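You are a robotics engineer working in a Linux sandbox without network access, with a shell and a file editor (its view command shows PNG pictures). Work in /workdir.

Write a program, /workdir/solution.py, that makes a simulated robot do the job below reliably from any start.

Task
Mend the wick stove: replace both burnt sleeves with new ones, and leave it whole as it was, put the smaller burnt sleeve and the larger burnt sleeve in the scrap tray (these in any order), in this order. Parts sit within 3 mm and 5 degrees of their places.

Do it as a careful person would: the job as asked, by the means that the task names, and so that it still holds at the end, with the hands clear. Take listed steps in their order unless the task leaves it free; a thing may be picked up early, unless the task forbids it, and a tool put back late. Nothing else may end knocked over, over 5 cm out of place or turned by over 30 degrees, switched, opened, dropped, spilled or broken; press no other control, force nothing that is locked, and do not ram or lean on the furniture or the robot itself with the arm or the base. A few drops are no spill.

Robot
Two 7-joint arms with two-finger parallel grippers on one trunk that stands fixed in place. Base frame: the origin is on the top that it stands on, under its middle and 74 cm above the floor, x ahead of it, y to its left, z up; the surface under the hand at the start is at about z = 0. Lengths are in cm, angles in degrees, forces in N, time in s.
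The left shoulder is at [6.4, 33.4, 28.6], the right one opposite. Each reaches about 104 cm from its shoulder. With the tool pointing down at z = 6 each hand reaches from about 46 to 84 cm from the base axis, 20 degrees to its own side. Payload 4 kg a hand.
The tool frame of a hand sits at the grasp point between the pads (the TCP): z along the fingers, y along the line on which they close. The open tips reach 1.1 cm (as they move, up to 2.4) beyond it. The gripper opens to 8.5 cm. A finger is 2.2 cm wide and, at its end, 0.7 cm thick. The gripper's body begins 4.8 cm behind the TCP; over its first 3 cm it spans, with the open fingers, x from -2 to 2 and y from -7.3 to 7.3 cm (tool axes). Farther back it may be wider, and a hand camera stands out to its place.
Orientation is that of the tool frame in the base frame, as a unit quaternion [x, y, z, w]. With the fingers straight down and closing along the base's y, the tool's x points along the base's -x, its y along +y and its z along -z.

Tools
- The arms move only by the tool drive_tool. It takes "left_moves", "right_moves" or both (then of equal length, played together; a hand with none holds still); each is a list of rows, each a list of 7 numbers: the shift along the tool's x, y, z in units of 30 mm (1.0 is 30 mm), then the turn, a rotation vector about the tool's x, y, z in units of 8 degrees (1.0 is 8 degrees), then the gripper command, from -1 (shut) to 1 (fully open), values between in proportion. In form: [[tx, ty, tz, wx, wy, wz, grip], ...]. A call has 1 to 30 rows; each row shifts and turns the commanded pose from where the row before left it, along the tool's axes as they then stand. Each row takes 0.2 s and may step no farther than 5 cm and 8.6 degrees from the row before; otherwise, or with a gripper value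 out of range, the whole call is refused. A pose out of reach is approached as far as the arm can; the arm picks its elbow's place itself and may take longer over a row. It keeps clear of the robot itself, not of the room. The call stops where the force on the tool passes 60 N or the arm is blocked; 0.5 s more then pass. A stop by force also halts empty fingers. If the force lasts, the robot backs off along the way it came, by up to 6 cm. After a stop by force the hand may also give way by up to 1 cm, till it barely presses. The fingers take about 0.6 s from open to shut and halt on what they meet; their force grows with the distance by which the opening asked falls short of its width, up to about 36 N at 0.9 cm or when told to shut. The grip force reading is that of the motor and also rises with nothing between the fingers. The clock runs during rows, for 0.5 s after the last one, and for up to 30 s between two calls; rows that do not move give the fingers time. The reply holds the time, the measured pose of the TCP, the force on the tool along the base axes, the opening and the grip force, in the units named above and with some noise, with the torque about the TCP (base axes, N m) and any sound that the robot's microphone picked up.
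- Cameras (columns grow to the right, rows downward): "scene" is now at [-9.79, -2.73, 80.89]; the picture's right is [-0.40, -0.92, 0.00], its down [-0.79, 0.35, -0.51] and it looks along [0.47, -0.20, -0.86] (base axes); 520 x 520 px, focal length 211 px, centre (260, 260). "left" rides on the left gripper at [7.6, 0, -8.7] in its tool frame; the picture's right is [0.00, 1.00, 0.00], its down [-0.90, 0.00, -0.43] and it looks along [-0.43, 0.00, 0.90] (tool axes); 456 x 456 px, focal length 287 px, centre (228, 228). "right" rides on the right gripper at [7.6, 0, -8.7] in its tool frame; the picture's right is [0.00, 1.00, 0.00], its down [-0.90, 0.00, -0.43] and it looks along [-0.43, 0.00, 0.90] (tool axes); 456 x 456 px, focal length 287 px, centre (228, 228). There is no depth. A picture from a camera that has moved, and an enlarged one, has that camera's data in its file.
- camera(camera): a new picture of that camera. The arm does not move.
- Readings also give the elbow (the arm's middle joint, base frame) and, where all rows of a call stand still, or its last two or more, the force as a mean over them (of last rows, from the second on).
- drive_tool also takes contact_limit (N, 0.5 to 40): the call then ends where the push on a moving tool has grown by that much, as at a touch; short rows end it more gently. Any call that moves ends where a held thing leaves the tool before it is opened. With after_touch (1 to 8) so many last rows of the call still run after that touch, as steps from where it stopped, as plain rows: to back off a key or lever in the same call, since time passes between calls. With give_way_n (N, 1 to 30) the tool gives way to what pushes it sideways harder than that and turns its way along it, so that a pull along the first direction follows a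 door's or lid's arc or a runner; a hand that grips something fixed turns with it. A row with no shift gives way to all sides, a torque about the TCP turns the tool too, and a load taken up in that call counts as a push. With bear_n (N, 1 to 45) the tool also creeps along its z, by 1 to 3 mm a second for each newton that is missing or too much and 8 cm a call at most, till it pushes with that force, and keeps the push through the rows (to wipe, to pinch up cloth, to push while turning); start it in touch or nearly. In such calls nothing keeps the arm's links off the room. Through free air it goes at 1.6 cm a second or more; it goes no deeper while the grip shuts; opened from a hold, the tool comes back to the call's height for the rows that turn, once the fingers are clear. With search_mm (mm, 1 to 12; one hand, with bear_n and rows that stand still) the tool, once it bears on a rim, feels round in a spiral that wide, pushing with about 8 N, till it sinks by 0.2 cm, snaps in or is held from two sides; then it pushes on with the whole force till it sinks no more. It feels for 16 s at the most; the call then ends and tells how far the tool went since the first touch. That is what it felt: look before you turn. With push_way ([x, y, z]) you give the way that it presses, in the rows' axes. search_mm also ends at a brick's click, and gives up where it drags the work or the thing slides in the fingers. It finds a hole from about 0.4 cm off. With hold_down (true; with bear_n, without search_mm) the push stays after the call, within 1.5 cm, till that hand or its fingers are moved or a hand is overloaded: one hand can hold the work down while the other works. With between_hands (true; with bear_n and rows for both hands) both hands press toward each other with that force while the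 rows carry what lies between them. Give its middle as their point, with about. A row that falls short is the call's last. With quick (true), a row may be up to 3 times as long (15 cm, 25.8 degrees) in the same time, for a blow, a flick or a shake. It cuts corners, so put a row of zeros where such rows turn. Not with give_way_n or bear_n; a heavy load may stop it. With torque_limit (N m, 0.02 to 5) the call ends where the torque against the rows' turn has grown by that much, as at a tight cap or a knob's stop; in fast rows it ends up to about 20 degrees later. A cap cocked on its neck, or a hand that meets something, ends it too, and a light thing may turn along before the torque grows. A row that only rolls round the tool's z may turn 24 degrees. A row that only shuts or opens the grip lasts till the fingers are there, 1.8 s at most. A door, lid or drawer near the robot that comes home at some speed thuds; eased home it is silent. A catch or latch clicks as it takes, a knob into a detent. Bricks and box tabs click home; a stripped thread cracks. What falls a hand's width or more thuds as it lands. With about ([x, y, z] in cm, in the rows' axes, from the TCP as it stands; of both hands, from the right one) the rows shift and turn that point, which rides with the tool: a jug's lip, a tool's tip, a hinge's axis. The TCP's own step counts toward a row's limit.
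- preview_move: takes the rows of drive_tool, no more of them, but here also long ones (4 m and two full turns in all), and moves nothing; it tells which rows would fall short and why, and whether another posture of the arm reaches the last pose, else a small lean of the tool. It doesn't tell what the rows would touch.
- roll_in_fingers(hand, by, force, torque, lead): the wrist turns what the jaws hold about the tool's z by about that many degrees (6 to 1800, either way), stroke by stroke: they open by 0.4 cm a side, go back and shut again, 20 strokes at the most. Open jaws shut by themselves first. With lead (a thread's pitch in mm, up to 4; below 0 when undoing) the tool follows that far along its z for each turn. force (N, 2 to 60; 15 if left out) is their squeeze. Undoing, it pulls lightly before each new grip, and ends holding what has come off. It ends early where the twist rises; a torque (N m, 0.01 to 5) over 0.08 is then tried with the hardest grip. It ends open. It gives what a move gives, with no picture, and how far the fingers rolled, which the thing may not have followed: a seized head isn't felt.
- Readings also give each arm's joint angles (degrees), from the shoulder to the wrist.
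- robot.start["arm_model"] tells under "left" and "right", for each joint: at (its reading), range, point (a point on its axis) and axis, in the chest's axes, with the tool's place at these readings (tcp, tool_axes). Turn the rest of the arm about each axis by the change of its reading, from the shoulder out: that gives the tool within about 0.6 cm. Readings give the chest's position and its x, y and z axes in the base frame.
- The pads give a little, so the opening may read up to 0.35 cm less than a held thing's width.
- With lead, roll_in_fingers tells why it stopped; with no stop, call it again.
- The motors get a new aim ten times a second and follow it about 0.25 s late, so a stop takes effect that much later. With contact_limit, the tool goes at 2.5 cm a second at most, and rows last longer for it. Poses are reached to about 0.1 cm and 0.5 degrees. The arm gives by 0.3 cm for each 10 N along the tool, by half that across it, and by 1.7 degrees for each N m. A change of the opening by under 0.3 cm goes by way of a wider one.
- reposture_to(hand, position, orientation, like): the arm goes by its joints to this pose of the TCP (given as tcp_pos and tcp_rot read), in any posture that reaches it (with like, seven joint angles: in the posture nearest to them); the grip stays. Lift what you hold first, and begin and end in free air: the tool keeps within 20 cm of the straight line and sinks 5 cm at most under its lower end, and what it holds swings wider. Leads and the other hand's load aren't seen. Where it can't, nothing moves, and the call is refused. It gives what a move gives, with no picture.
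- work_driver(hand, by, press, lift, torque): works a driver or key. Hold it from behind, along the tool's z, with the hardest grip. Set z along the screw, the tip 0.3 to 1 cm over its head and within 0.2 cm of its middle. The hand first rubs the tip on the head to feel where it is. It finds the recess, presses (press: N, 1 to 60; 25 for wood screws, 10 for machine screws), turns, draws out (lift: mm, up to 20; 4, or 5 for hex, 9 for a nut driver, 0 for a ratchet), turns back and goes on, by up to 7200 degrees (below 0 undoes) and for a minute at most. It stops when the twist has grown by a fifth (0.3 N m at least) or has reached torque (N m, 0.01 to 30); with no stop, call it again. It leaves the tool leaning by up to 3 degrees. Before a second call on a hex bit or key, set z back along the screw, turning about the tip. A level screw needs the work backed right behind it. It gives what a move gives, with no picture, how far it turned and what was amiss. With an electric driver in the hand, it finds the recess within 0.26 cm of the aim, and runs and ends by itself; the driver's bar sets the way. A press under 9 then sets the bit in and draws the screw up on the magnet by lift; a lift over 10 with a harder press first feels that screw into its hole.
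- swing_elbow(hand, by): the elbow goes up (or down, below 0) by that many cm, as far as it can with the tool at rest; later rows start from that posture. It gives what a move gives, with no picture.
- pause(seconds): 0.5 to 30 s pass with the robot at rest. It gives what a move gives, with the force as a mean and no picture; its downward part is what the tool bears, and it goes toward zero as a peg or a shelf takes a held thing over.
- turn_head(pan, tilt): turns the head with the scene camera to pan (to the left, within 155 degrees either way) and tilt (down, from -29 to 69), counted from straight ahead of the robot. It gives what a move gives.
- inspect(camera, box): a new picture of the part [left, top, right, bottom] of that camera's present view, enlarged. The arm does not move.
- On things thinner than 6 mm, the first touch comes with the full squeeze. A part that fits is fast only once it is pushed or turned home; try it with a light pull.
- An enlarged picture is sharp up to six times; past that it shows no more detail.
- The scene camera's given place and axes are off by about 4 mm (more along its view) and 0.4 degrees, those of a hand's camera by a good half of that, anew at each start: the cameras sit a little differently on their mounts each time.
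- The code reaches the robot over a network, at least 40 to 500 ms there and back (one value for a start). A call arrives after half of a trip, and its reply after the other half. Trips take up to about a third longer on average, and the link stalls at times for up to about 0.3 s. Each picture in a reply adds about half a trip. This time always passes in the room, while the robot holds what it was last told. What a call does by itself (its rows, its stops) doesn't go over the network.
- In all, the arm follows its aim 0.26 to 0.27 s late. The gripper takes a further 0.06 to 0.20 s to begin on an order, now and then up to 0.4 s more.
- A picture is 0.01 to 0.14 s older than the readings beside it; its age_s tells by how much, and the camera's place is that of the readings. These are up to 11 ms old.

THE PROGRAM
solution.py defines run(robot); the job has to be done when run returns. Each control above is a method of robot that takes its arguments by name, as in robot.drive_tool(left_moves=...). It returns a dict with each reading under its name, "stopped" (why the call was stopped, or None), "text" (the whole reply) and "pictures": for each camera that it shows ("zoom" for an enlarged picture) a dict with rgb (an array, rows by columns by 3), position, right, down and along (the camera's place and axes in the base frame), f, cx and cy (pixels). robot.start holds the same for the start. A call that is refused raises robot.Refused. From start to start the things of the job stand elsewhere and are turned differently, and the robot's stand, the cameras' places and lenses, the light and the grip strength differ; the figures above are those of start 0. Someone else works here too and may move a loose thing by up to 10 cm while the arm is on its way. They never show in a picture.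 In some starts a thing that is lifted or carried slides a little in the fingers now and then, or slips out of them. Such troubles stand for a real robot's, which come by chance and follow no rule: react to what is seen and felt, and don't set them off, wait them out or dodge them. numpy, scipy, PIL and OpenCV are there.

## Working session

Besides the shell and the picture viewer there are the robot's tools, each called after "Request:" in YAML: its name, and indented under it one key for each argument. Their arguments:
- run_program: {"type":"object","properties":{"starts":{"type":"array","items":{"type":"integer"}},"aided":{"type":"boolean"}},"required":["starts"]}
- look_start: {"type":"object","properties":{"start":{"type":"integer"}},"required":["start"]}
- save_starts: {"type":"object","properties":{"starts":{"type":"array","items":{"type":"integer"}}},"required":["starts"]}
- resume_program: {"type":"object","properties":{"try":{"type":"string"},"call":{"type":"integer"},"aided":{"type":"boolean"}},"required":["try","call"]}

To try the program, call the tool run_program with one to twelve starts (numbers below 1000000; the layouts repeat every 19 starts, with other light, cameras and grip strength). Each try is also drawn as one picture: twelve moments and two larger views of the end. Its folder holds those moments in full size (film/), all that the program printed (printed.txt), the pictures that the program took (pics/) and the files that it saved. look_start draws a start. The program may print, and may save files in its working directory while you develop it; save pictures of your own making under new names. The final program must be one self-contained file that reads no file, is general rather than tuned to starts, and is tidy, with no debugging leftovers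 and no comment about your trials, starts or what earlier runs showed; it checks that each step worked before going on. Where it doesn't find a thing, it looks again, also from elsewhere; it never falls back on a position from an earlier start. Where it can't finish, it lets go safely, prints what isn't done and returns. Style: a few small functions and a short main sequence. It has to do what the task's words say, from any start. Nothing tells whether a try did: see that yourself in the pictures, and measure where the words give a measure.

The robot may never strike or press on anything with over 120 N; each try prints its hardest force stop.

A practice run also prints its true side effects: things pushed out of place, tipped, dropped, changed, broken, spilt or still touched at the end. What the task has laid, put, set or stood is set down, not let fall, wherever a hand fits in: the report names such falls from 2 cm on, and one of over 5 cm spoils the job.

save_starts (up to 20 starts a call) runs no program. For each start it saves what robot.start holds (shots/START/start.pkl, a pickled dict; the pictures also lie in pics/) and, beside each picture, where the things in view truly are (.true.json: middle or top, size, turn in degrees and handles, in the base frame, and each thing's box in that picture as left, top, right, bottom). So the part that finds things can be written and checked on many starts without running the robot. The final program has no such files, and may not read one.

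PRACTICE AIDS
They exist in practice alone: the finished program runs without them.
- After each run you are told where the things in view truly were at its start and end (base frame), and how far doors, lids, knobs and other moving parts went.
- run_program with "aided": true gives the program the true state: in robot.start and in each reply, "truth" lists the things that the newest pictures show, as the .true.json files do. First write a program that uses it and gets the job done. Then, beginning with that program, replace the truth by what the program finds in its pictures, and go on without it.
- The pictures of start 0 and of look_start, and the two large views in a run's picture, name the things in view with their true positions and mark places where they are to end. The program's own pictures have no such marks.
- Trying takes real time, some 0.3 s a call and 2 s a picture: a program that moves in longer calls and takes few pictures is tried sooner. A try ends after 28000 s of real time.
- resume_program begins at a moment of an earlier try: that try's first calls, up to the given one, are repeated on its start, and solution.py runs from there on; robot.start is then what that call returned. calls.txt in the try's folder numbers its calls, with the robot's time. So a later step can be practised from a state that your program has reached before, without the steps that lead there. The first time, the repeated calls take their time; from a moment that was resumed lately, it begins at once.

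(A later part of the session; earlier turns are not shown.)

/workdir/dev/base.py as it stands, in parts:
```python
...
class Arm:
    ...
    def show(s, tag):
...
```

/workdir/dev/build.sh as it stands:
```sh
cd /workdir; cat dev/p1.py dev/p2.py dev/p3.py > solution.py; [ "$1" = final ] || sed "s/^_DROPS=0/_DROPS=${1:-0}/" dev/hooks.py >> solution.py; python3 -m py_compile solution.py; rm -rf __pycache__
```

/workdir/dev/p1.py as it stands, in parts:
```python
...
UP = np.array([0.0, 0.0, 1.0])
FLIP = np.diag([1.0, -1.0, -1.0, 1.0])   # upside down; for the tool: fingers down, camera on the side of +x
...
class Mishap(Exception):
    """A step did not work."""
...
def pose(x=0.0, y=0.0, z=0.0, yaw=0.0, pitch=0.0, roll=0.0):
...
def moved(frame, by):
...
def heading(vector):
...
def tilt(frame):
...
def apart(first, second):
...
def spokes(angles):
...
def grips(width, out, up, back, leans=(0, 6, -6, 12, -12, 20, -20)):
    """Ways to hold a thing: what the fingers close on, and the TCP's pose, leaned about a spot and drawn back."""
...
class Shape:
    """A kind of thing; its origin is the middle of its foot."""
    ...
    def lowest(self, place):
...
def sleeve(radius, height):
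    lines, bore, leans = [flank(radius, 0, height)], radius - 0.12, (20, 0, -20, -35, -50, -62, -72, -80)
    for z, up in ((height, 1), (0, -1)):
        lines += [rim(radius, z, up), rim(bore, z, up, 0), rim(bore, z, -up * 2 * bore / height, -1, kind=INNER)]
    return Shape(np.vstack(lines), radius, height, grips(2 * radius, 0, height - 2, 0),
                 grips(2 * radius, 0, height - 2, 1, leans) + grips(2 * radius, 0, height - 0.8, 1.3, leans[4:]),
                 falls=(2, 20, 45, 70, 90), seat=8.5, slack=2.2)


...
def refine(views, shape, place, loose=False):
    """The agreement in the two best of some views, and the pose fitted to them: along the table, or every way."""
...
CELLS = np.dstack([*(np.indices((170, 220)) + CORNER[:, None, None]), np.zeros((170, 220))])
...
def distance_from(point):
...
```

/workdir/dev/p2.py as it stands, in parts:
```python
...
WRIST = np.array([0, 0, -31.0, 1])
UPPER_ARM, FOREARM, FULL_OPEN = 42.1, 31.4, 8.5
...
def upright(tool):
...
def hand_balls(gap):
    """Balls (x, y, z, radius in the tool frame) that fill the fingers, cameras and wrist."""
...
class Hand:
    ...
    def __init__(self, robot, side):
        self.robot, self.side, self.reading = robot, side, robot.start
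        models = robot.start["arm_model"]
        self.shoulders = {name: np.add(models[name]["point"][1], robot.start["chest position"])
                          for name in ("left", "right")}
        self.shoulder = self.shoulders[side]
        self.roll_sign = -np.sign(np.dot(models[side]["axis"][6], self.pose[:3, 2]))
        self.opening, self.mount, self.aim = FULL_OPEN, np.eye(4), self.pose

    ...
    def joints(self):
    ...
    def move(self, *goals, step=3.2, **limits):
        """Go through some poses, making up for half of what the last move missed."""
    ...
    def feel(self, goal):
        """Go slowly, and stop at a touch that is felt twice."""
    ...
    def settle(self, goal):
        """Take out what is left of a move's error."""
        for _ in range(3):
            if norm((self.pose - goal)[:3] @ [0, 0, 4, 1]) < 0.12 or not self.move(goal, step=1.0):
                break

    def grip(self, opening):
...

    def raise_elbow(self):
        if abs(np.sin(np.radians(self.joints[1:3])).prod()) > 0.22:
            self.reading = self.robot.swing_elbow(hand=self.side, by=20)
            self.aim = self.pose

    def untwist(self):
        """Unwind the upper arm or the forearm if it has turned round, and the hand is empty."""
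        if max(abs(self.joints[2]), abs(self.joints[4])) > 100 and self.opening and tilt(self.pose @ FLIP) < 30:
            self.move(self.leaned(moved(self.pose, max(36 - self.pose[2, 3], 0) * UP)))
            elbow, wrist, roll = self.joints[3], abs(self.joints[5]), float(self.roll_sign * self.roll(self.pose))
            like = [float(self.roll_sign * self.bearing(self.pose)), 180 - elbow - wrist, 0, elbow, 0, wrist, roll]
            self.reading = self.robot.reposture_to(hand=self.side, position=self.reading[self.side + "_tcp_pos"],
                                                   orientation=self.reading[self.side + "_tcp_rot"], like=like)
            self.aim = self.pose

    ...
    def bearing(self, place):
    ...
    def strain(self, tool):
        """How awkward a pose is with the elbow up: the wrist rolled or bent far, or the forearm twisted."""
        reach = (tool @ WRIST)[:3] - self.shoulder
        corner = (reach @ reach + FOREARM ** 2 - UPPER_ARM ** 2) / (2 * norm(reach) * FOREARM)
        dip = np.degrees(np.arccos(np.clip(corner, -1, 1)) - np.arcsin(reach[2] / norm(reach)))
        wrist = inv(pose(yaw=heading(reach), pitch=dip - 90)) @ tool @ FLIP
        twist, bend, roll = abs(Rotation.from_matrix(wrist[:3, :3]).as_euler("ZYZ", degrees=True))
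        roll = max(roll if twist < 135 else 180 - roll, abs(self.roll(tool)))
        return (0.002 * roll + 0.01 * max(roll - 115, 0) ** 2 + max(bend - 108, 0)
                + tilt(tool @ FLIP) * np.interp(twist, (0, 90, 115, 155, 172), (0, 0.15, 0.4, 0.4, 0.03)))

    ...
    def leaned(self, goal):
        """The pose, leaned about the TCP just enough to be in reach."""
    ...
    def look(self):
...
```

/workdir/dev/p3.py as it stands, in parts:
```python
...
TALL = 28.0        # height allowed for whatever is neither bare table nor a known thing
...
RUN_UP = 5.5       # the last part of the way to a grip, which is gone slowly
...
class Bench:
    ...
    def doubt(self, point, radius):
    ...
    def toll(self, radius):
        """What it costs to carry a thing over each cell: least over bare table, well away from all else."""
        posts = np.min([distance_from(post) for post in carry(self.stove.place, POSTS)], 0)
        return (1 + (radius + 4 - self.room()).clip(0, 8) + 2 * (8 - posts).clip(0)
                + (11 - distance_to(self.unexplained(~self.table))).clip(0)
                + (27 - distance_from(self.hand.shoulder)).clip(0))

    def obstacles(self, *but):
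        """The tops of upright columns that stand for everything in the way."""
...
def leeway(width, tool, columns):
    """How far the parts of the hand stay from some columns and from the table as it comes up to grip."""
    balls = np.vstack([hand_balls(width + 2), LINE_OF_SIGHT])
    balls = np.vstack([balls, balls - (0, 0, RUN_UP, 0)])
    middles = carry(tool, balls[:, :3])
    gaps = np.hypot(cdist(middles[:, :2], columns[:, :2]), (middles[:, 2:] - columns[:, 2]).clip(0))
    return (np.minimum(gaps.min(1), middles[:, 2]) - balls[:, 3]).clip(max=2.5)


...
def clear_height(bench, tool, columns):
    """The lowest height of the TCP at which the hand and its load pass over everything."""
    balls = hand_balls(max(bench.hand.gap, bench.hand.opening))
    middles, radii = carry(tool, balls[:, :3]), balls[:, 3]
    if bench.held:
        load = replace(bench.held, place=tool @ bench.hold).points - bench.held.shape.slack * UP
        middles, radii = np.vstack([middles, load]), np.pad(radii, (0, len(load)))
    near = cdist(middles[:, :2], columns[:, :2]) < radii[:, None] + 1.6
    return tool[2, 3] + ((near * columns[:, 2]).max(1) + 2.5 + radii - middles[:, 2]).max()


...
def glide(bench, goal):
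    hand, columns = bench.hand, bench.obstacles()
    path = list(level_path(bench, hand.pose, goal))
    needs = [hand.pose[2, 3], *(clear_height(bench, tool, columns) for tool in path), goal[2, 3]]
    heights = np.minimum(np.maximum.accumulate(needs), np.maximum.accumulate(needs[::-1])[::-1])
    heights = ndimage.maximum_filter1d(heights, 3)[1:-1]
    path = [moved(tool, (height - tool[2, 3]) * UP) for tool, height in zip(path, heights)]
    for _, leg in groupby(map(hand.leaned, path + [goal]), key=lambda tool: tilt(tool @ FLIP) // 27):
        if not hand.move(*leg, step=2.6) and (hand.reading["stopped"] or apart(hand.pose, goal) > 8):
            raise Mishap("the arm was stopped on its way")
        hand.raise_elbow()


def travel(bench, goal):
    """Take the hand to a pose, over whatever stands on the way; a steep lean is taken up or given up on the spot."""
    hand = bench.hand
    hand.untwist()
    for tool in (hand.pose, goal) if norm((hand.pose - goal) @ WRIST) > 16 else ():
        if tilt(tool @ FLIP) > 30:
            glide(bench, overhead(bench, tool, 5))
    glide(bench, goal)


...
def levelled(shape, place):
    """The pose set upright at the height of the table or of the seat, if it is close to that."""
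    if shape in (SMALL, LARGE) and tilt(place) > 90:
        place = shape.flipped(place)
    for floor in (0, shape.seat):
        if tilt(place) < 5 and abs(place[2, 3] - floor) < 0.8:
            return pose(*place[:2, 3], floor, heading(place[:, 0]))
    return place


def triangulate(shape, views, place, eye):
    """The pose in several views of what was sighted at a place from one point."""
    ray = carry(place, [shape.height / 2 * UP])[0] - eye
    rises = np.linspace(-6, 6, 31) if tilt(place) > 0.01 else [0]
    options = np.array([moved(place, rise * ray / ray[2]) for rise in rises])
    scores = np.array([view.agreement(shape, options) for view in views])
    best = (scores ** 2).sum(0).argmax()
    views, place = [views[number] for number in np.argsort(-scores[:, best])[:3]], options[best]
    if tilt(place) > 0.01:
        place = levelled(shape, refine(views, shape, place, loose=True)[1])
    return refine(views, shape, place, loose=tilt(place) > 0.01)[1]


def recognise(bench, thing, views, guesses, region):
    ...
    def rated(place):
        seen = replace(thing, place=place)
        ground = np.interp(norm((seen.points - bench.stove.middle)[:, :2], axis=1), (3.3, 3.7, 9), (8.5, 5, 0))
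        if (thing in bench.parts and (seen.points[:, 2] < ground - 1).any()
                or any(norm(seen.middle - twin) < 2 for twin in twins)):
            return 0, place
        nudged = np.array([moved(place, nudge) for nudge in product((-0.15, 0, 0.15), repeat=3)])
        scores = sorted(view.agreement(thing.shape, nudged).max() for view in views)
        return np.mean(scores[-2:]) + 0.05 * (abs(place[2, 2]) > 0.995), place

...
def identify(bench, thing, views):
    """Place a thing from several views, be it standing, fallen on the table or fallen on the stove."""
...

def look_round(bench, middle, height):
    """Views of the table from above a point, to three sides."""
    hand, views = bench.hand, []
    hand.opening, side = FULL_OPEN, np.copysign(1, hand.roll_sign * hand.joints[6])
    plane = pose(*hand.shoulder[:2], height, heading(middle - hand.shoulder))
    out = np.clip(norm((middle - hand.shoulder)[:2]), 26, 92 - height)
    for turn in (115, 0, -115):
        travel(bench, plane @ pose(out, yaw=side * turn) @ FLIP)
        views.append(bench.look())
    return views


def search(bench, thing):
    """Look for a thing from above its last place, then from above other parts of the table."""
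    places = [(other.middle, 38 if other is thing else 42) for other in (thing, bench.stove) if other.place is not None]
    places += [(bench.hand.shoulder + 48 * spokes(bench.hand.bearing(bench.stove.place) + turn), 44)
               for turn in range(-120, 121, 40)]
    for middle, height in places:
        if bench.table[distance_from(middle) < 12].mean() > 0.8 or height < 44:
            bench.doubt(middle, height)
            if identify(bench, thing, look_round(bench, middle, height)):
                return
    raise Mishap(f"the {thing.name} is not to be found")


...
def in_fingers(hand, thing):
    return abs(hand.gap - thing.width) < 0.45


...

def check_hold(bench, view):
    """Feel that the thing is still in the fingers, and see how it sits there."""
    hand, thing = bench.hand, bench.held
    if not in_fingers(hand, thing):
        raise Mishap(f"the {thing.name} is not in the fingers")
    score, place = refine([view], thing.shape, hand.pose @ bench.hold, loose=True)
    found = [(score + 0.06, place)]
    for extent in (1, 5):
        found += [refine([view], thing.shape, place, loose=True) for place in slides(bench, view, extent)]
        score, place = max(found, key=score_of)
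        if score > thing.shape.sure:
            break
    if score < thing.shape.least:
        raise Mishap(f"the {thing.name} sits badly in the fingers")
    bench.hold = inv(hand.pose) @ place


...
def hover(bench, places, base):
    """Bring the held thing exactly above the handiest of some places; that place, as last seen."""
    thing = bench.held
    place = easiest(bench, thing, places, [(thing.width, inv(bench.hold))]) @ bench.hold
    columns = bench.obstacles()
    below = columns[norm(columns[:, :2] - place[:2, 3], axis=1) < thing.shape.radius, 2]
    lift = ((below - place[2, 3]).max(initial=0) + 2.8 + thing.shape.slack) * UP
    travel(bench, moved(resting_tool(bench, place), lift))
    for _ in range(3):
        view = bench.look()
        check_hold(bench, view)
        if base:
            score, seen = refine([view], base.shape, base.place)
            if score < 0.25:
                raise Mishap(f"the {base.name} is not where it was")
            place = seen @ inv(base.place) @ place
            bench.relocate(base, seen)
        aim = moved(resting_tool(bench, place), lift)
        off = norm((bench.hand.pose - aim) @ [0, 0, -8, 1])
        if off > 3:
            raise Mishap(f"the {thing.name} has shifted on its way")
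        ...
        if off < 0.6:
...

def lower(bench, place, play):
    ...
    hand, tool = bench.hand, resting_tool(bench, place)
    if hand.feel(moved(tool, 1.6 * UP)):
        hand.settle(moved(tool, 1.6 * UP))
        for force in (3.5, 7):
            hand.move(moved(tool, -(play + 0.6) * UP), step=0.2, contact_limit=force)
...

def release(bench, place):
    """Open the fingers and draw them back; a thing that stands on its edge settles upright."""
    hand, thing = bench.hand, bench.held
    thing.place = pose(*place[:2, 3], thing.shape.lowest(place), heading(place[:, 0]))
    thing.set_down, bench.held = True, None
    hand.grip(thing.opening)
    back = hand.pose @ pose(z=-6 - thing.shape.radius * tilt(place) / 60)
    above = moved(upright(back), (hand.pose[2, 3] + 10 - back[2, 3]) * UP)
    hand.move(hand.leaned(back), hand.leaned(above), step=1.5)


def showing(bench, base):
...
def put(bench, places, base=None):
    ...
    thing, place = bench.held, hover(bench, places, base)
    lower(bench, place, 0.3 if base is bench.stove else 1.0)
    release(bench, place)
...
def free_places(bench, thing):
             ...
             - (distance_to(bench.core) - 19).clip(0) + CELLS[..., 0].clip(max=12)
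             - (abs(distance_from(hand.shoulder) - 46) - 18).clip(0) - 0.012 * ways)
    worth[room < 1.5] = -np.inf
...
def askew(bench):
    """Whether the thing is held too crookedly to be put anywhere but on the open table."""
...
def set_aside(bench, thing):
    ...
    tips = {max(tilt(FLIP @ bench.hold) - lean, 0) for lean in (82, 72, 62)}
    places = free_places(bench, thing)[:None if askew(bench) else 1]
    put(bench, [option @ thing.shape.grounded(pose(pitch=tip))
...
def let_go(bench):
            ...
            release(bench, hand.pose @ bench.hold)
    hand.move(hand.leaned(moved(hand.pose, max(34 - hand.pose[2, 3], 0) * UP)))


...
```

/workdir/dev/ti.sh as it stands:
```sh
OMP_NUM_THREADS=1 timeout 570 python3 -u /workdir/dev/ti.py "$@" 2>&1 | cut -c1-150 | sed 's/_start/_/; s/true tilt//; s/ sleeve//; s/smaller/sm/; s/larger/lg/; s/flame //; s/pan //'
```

View /tmp/a.png

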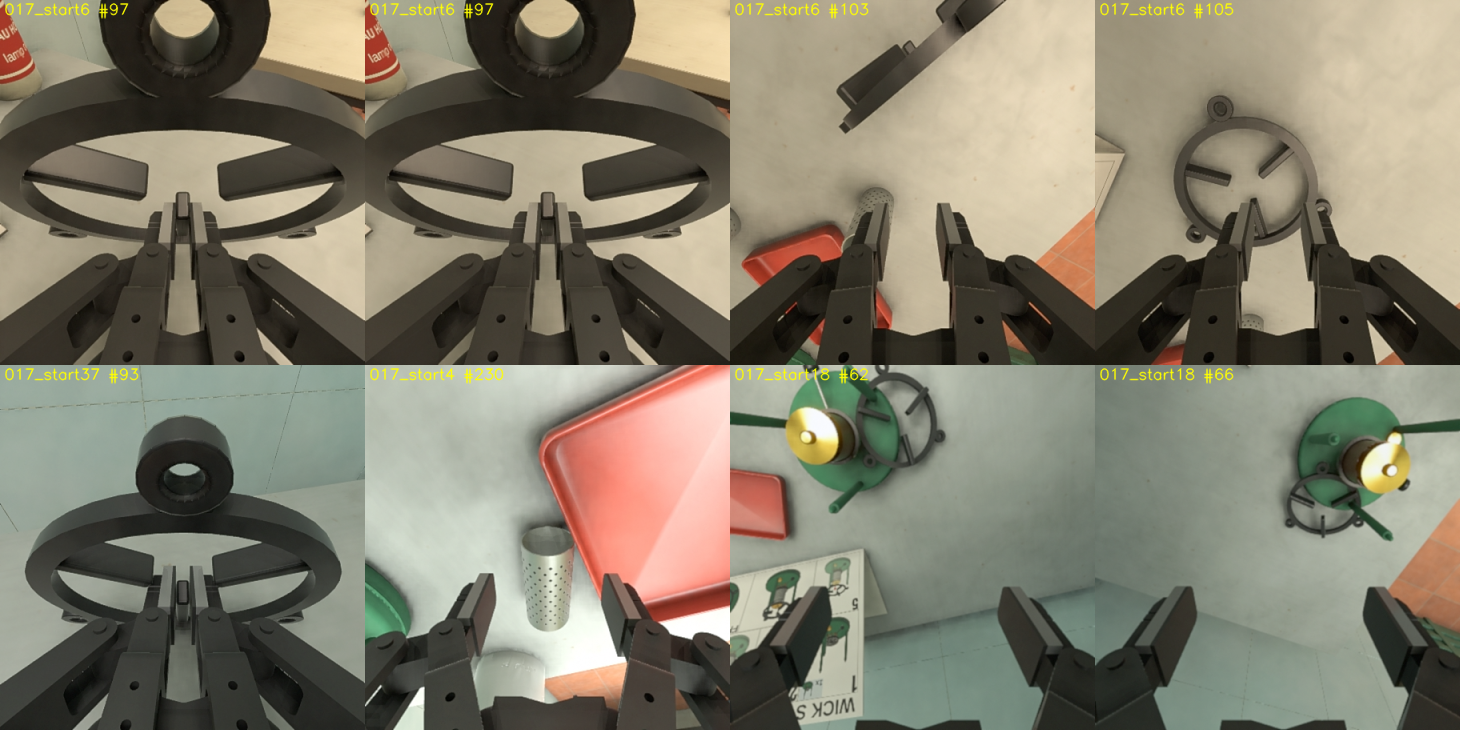

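```bash
cd /workdir && python3 - <<'E'
import glob,re,numpy as np,collections
G=collections.defaultdict(list)
for f in glob.glob('runs/01[0-7]*/log.txt'):
    for l in open(f):
        m=re.search(r' gap (\S+) ',l)
        if m: g=float(m[1])
        m=re.search(r'check_hold None (\w+)',l)
        if m: G[m[1]+str(round(g))].append(g)
for k,v in G.items(): print(k,len(v),np.percentile(v,[0,2,50,98,100]).round(2))
E
cat > /tmp/e.py <<'E'
import sys; sys.path.insert(0,'/workdir/dev'); from ed import *
sub('p1','''    return Shape(np.vstack(lines), radius, height, grips(2 * radius, 0, height - 2, 0),
                 grips(2 * radius, 0, height - 2, 1, leans) + grips(2 * radius, 0, height - 0.8, 1.3, leans[4:]),
''','''    rescues = grips(2 * radius, 0, height - 2, 1, leans)
    for up in (3.4, height - 0.8):
        rescues += grips(2 * radius, 0, up, 1.3, leans[4:])
    return Shape(np.vstack(lines), radius, height, grips(2 * radius, 0, height - 2, 0), rescues,
''')
sub('p2','''        self.shoulder = self.shoulders[side]
''','''        self.shoulder, self.other_shoulder = self.shoulders[side], self.shoulders["right" if side == "left" else "left"]
''')
sub('p2','''the wrist rolled or bent far, or the forearm twisted."""
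        reach = (tool @ WRIST)[:3] - self.shoulder
''','''the wrist turned or bent far, or near the other arm."""
        reach, spare = (tool @ WRIST)[:3] - (self.shoulder, self.other_shoulder)
''')
sub('p2','''+ max(bend - 108, 0)
''','''+ max(bend - 108, 0) + 2 * max(21 - norm(spare[:2]), 0)
''')
sub('p2','''            self.move(self.leaned(moved(self.pose, max(36 - self.pose[2, 3], 0) * UP)))
''','''            self.rise()
''')
sub('p2','''    def raise_elbow(self):''','''    def rise(self):
        self.move(self.leaned(moved(self.pose, max(36 - self.pose[2, 3], 0) * UP)), contact_limit=15)

    def retire(self):
        """Go up and to an easy pose in front of the shoulder."""
        self.rise()
        self.move(pose(self.shoulder[0] + 38, self.shoulder[1], 40) @ FLIP, contact_limit=15)

    def raise_elbow(self):''')
sub('p3','''    hand.move(hand.leaned(moved(hand.pose, max(34 - hand.pose[2, 3], 0) * UP)))
''','''    hand.rise()
''')
sub('p3','''                + (27 - distance_from(self.hand.shoulder)).clip(0))''','''                + sum((27 - distance_from(shoulder)).clip(0) for shoulder in self.hand.shoulders.values()))''')
sub('p3','balls - (0, 0, RUN_UP, 0)])','balls - (0, 0, RUN_UP, 0), hand_balls(width)])')
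sub('p3','(near * columns[:, 2]).max(1)','(near * columns[:, 2].clip(max=TALL)).max(1)')
sub('p3','''        if not hand.move(*leg, step=2.6) and (hand.reading["stopped"] or apart(hand.pose, goal) > 8):
            raise Mishap("the arm was stopped on its way")
''','''        arrived = hand.move(*leg, step=2.6)
        if hand.reading["stopped"]:
            raise Mishap("the arm was stopped on its way")
        if not arrived and apart(hand.pose, goal) > 4:
            hand.retire()
            raise Mishap("the arm does not reach")
''')
sub('p3','''    for tool in (hand.pose, goal) if norm((hand.pose - goal) @ WRIST) > 16 else ():''','''    for tool in (hand.pose, goal):''')
sub('p3','abs(place[2, 3] - floor) < 0.8:','-1.6 < place[2, 3] - floor < 0.8:')
sub('p3','''    if tilt(place) > 0.01:
        place = levelled(shape, refine(views, shape, place, loose=True)[1])
    return refine(views, shape, place, loose=tilt(place) > 0.01)[1]
''','''    for _ in range(3):
        place = levelled(shape, refine(views, shape, place, loose=tilt(place) > 0.01)[1])
    return place
''')
sub('p3','(3.3, 3.7, 9), (8.5, 5, 0)','(2.2, 2.6, 9), (8.5, 5, 0)')
fn('p3','look_round','''def look_round(bench, middle, height):
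    """Views of the table to three sides, from as nearly above a point as the arm can go."""
    hand, views = bench.hand, []
    hand.opening, side, out = FULL_OPEN, np.copysign(1, hand.roll_sign * hand.joints[6]), distance_from(hand.shoulder)
    free = (26 < out) & (out < 92 - height) & (distance_from(hand.other_shoulder) > 33) & (CELLS[..., 0] > 10)
    above = pose(*CELLS[free][distance_from(middle)[free].argmin(), :2], height)
    for turn in (115, 0, -115):
        travel(bench, above @ pose(yaw=hand.bearing(above) + side * turn) @ FLIP)
        views.append(bench.look())
    return views
''')
fn('p3','search','''def search(bench, thing):
    """Look for a thing from above its last place, then from above other parts of the table."""
    places = [(other.middle, 38 if other is thing else 46) for other in (thing, bench.stove) if other.place is not None]
    others = [bench.hand.shoulder + 48 * spokes(angle) for angle in range(-80, 81, 40)]
    places += [(point, 44) for point in sorted(others, key=lambda point: norm(point - places[0][0]))
               if bench.table[distance_from(point) < 12].mean() > 0.5]
    for middle, height in places:
        bench.doubt(middle, height)
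        if identify(bench, thing, look_round(bench, middle, height)):
            return
    raise Mishap(f"the {thing.name} is not to be found")
''')
sub('p3','''    if score < thing.shape.least:
        raise Mishap(f"the {thing.name} sits badly in the fingers")
    bench.hold = inv(hand.pose) @ place
''','''    if score > thing.shape.least:
        bench.hold = inv(hand.pose) @ place
    return score > thing.shape.least
''')
sub('p3','and see how it sits there."""','and see how it sits there; False if that does not show."""')
sub('p3','''        check_hold(bench, view)
        if base:''','''        if not check_hold(bench, view) and base:
            raise Mishap(f"the {thing.name} sits badly in the fingers")
        if base:''')
sub('p3','''    columns = bench.obstacles()
    below''','''    thing.tried += (place @ inv(bench.hold),)
    columns = bench.obstacles()
    below''')
sub('p3','''    if hand.feel(moved(tool, 1.6 * UP)):
        hand.settle(moved(tool, 1.6 * UP))
''','''    above = moved(tool, (play + 1.3) * UP)
    if hand.feel(above):
        hand.settle(above)
''')
sub('p3','0.3 if base is bench.stove else 1.0)','0.3 if base is bench.stove else len(thing.tried))')
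sub('p3','[:None if askew(bench) else 1]','[:None if askew(bench) else 1 + len(thing.tried)]')
fn('p3','release','''def release(bench, place):
    """Open the fingers and draw them back; a thing that stands on its edge slides down them and settles upright."""
    hand, thing = bench.hand, bench.held
    thing.place = pose(*place[:2, 3], thing.shape.lowest(place), heading(place[:, 0]))
    thing.set_down, thing.tried, bench.held = True, (), None
    hand.grip(thing.opening)
    away = moved(hand.pose, -thing.shape.radius * tilt(place) / 40 * spokes(heading(hand.pose[:, 2])))
    back = away @ pose(z=-6)
    above = moved(upright(back), (hand.pose[2, 3] + 10 - back[2, 3]) * UP)
    hand.move(*map(hand.leaned, (away, back, above)), step=1.5)
''')
sub('p3','''             - (abs(distance_from(hand.shoulder) - 46) - 18).clip(0) - 0.012 * ways)''','''             - (abs(distance_from(hand.shoulder) - 46) - 18).clip(0) - (26 - distance_from(hand.other_shoulder)).clip(0)
             - 0.012 * ways)''')
sub('p3','return abs(hand.gap - thing.width) < 0.45','return -0.45 < hand.gap - thing.width < 0.45')
E
python3 /tmp/e.py
```

```text
pan1 176 [0.76 0.77 0.8  0.83 0.84]
flame1 134 [1.3  1.31 1.36 1.39 1.39]
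larger6 196 [5.86 5.87 5.95 6.02 6.02]
smaller4 213 [3.88 3.9  3.96 4.17 4.21]
flame6 24 [5.72 5.72 5.74 5.79 5.8 ]
```

```bash
cd /workdir && grep -n "def retire\|def rise\|0.45 < hand.gap\|slides down them\|other_shoulder" dev/p?.py | cut -c1-140; grep -c . dev/p3.py
```

```text
dev/p2.py:63:        self.shoulder, self.other_shoulder = self.shoulders[side], self.shoulders["right" if side == "left" else "left"]
dev/p2.py:108:    def rise(self):
dev/p2.py:111:    def retire(self):
dev/p2.py:153:        reach, spare = (tool @ WRIST)[:3] - (self.shoulder, self.other_shoulder)
dev/p3.py:340:    free = (26 < out) & (out < 92 - height) & (distance_from(hand.other_shoulder) > 33) & (CELLS[..., 0] > 10)
dev/p3.py:505:    return -0.45 < hand.gap - thing.width < 0.45
dev/p3.py:588:    """Open the fingers and draw them back; a thing that stands on its edge slides down them and settles upright."""
dev/p3.py:624:             - (abs(distance_from(hand.shoulder) - 46) - 18).clip(0) - (26 - distance_from(hand.other_shoulder)).clip(0)
619
```

```bash
cd /workdir && sed -i 's/return -0.45 < hand.gap - thing.width < 0.45/return -0.4 < hand.gap - thing.width < 0.14/' dev/p3.py && python3 - <<'E'
import glob,re,numpy as np,collections
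G=collections.defaultdict(list)
for f in glob.glob('runs/01[0-7]*/log.txt'):
    for l in open(f):
        m=re.search(r' gap (\S+) ',l)
        if m: g=float(m[1])
        if 'camera scene' in l and 'g' in dir() and g<7: G[round(g*2)/2].append(g)
    g=9
for k,v in G.items(): print(k,len(v),np.sort(v)[[0,-4,-3,-2,-1]] if len(v)>4 else v)
E
sh dev/build.sh 4
```

```text
1.0 100 [0.76 0.83 0.83 0.83 0.84]
1.5 71 [1.31 1.38 1.39 1.39 1.39]
6.0 109 [5.75 6.02 6.02 6.02 6.12]
4.0 115 [3.88 4.03 4.03 4.03 4.21]
5.5 1 [5.74]
```

Request:
run_program:
  starts: [18,4,6,7,37]
  aided: true

```text
start 18: the program ran to its end; ended at 818 s after 201 calls; force stops 0; side effects: stove spreader on the floor; picture: runs/018_start18/film.png
truly, at the start (base frame, cm): new sleeve middle [10.0, 2.3, 3.4], turned -135.0 degrees; new sleeve middle [17.1, -3.8, 4.2], turned -17.0 degrees; flame spreader middle [38.9, 37.5, 17.6], turned -135.0 degrees; pan support middle [39.6, 36.8, 20.6], turned -135.0 degrees; burnt sleeve middle [38.9, 37.5, 12.7], turned -135.0 degrees; burnt sleeve middle [38.9, 37.5, 11.9], turned -135.0 degrees; stove scrap top [24.3, 16.1, 0.4], turned -159.0 degrees; leaflet middle [41.0, -2.7, 13.3], turned -138.0 degrees; wick stove body middle [38.7, 37.6, 10.4], turned -135.0 degrees; scrap tray middle [24.3, 16.1, 1.3], turned -159.0 degrees
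truly, at the end (base frame, cm): new sleeve middle [10.0, 2.3, 3.4], turned -135.0 degrees; new sleeve middle [17.1, -3.8, 4.2], turned -17.0 degrees; pan support middle [59.6, 27.5, 1.0], turned -135.0 degrees; burnt sleeve middle [39.0, 37.4, 12.7], turned -135.0 degrees; burnt sleeve middle [38.9, 37.4, 11.9], turned -135.0 degrees; stove scrap top [24.3, 16.1, 0.4], turned -159.0 degrees
TEST DROP #48 flame spreader 2
mishap #86 the flame spreader is not to be found
mishap #123 the flame spreader is not to be found
mishap #161 the flame spreader is not to be found
mishap #198 the flame spreader is not to be found
Cannot go on: the flame spreader is not to be found
Not done: set aside the larger burnt sleeve
Not done: set aside the smaller burnt sleeve
Not done: fit in the smaller new sleeve
Not done: fit in the larger new sleeve
Not done: fit in the flame spreader
Not done: fit in the pan support
Not done: scrap the smaller burnt sleeve
Not done: scrap the larger burnt sleeve

start 4: the program ran to its end; ended at 1382 s after 550 calls; force stops 0; side effects: none; picture: runs/018_start4/film.png
truly, at the start (base frame, cm): new sleeve middle [60.0, -39.6, 3.4], turned 119.0 degrees; new sleeve middle [34.4, -19.8, 4.2], turned 39.0 degrees; flame spreader middle [12.0, -10.6, 17.6], turned -45.0 degrees; pan support middle [12.7, -9.9, 20.6], turned -45.0 degrees; burnt sleeve middle [12.0, -10.6, 11.9], turned -45.0 degrees; stove scrap top [32.6, -37.8, 0.4], turned -136.0 degrees; leaflet middle [59.0, -11.1, 13.3], turned -44.0 degrees; scrap tray middle [32.6, -37.8, 1.3], turned -136.0 degrees
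truly, at the end (base frame, cm): new sleeve middle [12.1, -10.5, 11.9], turned 110.0 degrees; new sleeve middle [12.1, -10.6, 12.7], turned 134.0 degrees; flame spreader middle [12.1, -10.6, 17.6], turned 168.0 degrees; pan support middle [12.7, -10.0, 20.6], turned -45.0 degrees; burnt sleeve middle [38.2, -35.6, 4.6], turned -49.0 degrees; burnt sleeve middle [29.7, -40.6, 3.8], turned -62.0 degrees; stove scrap top [32.6, -37.8, 0.4], turned -136.0 degrees; scrap tray middle [32.6, -37.8, 1.3], turned -136.0 degrees; leaflet middle [59.0, -11.1, 13.3], turned -44.0 degrees
TEST DROP #48 flame spreader 8
found #57 flame spreader [12.  1.  1.] 143 err [-0.03 -0.05 -0.26] tilt 144
mishap #74 the fingers met something on their way to the flame spreader
found #84 flame spreader [12.  1.  1.] 143 err [-0.03 -0.05 -0.18] tilt 144
slid #104 flame spreader <-0.71 0.13 -0.15|0.8 -26.6 2.3>
slid #110 flame spreader <-0.19 0.01 -0.45|0.0 1.6 -0.0>
moved #117 flame spreader 4.5
slid #157 smaller burnt sleeve <-0.01 0.09 -0.50|1.3 0.4 -0.5>
TEST DROP #177 smaller new sleeve 1
found #186 smaller new sleeve [ 36. -21.   4.] 23 err [ 1.32 -1.02 -0.51] tilt 0
moved #192 smaller new sleeve 3.0
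TEST DROP #206 smaller new sleeve 7
found #215 smaller new sleeve [ 27. -14.   4.] 12 err [ 0.06  0.73 -0.62] tilt 0
slid #231 smaller new sleeve <-0.11 0.07 0.17|1.8 2.8 -0.5>
mishap #255 the arm was stopped on its way
found #266 larger new sleeve [ 55. -41.   3.] 0 err [0.03 0.16 0.  ] tilt 0
slid #285 larger new sleeve <0.13 0.03 -1.02|-0.4 -0.4 -0.3>
TEST DROP #305 flame spreader 9
found #314 flame spreader [ 57. -36.   1.] 144 err [ 0.02  0.01 -0.16] tilt 144
moved #328 flame spreader 1.6
mishap #337 the fingers missed the flame spreader
found #345 flame spreader [ 57. -36.   1.] 143 err [ 0.02  0.01 -0.1 ] tilt 144
moved #381 flame spreader 1.4
mishap #393 the arm was stopped on its way
found #402 flame spreader [ 54. -48.   1.] 144 err [ 0.04 -0.11 -0.31] tilt 144
slid #431 flame spreader <-0.56 -0.22 -0.85|-1.8 -3.3 -0.2>
mishap #434 the arm was stopped on its way
found #444 flame spreader [ 84. -40.   1.] 0 err [-0.05 -0.03 -0.05] tilt 0

start 6: the program ran to its end; ended at 653 s after 263 calls; force stops 0; side effects: none; picture: runs/018_start6/film.png
truly, at the start (base frame, cm): new sleeve middle [43.3, -21.1, 3.4], turned -49.0 degrees; new sleeve middle [40.5, -41.3, 4.2], turned 150.0 degrees; flame spreader middle [12.0, -10.6, 17.6], turned -45.0 degrees; pan support middle [12.7, -9.9, 20.6], turned -45.0 degrees; burnt sleeve middle [12.0, -10.6, 12.7], turned -45.0 degrees; burnt sleeve middle [12.0, -10.6, 11.9], turned -45.0 degrees; stove scrap top [29.4, -30.0, 0.4], turned 6.0 degrees; leaflet middle [62.3, -15.5, 13.3], turned -50.0 degrees
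truly, at the end (base frame, cm): new sleeve middle [12.1, -10.5, 11.9], turned 26.0 degrees; new sleeve middle [12.0, -10.6, 12.7], turned 134.0 degrees; flame spreader middle [12.0, -10.7, 17.6], turned -1.0 degrees; pan support middle [24.7, 8.3, 1.0], turned -75.0 degrees; burnt sleeve middle [54.0, -42.1, 4.2], turned -46.0 degrees; burnt sleeve middle [31.2, -13.0, 3.4], turned -78.0 degrees; stove scrap top [29.4, -30.0, 0.4], turned 6.0 degrees
TEST DROP #28 pan support 1
found #43 pan support [12. -9. 19.] 43 err [-0.66 -0.53 -0.52] tilt 43
TEST DROP #85 flame spreader 4
found #94 flame spreader [ 44. -13.   1.] 0 err [ 0.13  0.07 -0.05] tilt 0
slid #113 larger burnt sleeve <-0.18 0.13 0.20|-0.3 -10.5 -2.7>
slid #116 larger burnt sleeve <0.13 -0.18 -0.23|3.4 10.8 3.0>
TEST DROP #159 smaller new sleeve 6
found #168 smaller new sleeve [ 46. -32.   4.] 0 err [0.06 0.19 0.  ] tilt 0
Cannot go on: it found no way there; nothing moved
Not done: fit in the pan support
Not done: scrap the smaller burnt sleeve
Not done: scrap the larger burnt sleeve

start 7: the program ran to its end; ended at 855 s after 345 calls; force stops 0; side effects: none; picture: runs/018_start7/film.png
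truly, at the start (base frame, cm): new sleeve middle [51.8, -35.3, 3.4], turned 69.0 degrees; new sleeve middle [47.0, -59.5, 4.2], turned 37.0 degrees; flame spreader middle [12.0, -10.6, 17.6], turned -45.0 degrees; pan support middle [12.7, -9.9, 20.6], turned -45.0 degrees; burnt sleeve middle [12.0, -10.6, 11.9], turned -45.0 degrees; stove scrap top [28.6, -36.5, 0.4], turned -114.0 degrees; leaflet middle [51.3, -6.4, 13.3], turned -45.0 degrees
truly, at the end (base frame, cm): new sleeve middle [12.1, -10.5, 11.9], turned 69.0 degrees; new sleeve middle [12.0, -10.5, 12.7], turned 64.0 degrees; flame spreader middle [12.0, -10.5, 17.6], turned 172.0 degrees; pan support middle [12.8, -9.9, 20.6], turned -45.0 degrees; burnt sleeve middle [32.4, -32.7, 4.6], turned -69.0 degrees; burnt sleeve middle [27.9, -40.6, 3.8], turned 156.0 degrees; stove scrap top [28.6, -36.5, 0.4], turned -114.0 degrees; scrap tray middle [28.6, -36.5, 1.3], turned -114.0 degrees; leaflet middle [51.3, -6.4, 13.3], turned -45.0 degrees; wick stove body middle [11.9, -10.7, 10.4], turned -45.0 degrees
TEST DROP #28 pan support 2
found #37 pan support [12. -9. 19.] 42 err [-0.73 -0.56 -0.38] tilt 42
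slid #87 larger burnt sleeve <0.31 0.04 0.25|1.1 -3.6 -1.2>
slid #90 larger burnt sleeve <-0.31 -0.04 -0.21|-0.4 4.0 1.0>
TEST DROP #161 flame spreader 4
found #170 flame spreader [ 32. -22.   1.] 145 err [ 0.02 -0.06 -0.33] tilt 144
slid #189 flame spreader <-0.37 0.06 -0.05|-1.9 -6.6 -0.0>
TEST DROP #234 pan support 3
found #243 pan support [20. 11.  1.] 0 err [-0.94 -0.01  0.  ] tilt 0
TEST DROP #259 pan support 6
found #268 pan support [17.  7.  1.] 0 err [-0.95 -0.17  0.  ] tilt 0

start 37: the program ran to its end; ended at 923 s after 395 calls; force stops 0; side effects: stove spreader was dropped, not set down; stove trivet was dropped, not set down; stove outer old was dropped, not set down; picture: runs/018_start37/film.png
truly, at the start (base frame, cm): new sleeve middle [10.0, 2.3, 3.4], turned -135.0 degrees; new sleeve middle [17.1, -3.8, 4.2], turned -17.0 degrees; flame spreader middle [38.9, 37.5, 17.6], turned -135.0 degrees; pan support middle [39.6, 36.8, 20.6], turned -135.0 degrees; burnt sleeve middle [38.9, 37.5, 12.7], turned -135.0 degrees; burnt sleeve middle [38.9, 37.5, 11.9], turned -135.0 degrees; stove scrap top [24.3, 16.1, 0.4], turned -159.0 degrees; leaflet middle [41.0, -2.7, 13.3], turned -138.0 degrees; scrap tray middle [24.3, 16.1, 1.3], turned -159.0 degrees; wick stove body middle [38.7, 37.6, 10.4], turned -135.0 degrees
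truly, at the end (base frame, cm): new sleeve middle [38.9, 37.6, 11.9], turned -153.0 degrees; flame spreader middle [38.9, 37.5, 17.6], turned -128.0 degrees; pan support middle [38.0, 37.2, 20.6], turned 105.0 degrees; burnt sleeve middle [28.2, 19.6, 4.6], turned -142.0 degrees; burnt sleeve middle [20.9, 13.7, 3.8], turned -92.0 degrees; stove scrap top [24.3, 16.1, 0.4], turned -159.0 degrees; scrap tray middle [24.3, 16.1, 1.3], turned -159.0 degrees; leaflet middle [41.0, -2.7, 13.3], turned -138.0 degrees; wick stove body middle [38.8, 37.6, 10.4], turned -135.0 degrees
TEST DROP #27 pan support 3
found #38 pan support [54. 49.  1.] 180 err [-0.96  0.44  0.07] tilt 180
moved #71 pan support inf
moved #77 pan support 9.3
slid #95 flame spreader <-0.01 0.09 -0.56|0.0 0.1 -0.6>
TEST DROP #113 larger burnt sleeve 10
found #122 larger burnt sleeve [79. 45.  3.] 90 err [ 0.06 -0.16 -0.28] tilt 90
slid #151 larger burnt sleeve <-0.23 -0.11 0.03|-0.6 -4.3 -2.2>
TEST DROP #239 flame spreader 7
found #248 flame spreader [46. 49.  1.] 0 err [-0.16 -0.08 -0.05] tilt 0
TEST DROP #317 smaller burnt sleeve 10
found #326 smaller burnt sleeve [54. 44.  4.] 0 err [-0.11 -0.05 -0.  ] tilt 0
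moved #359 larger burnt sleeve 5.3
```

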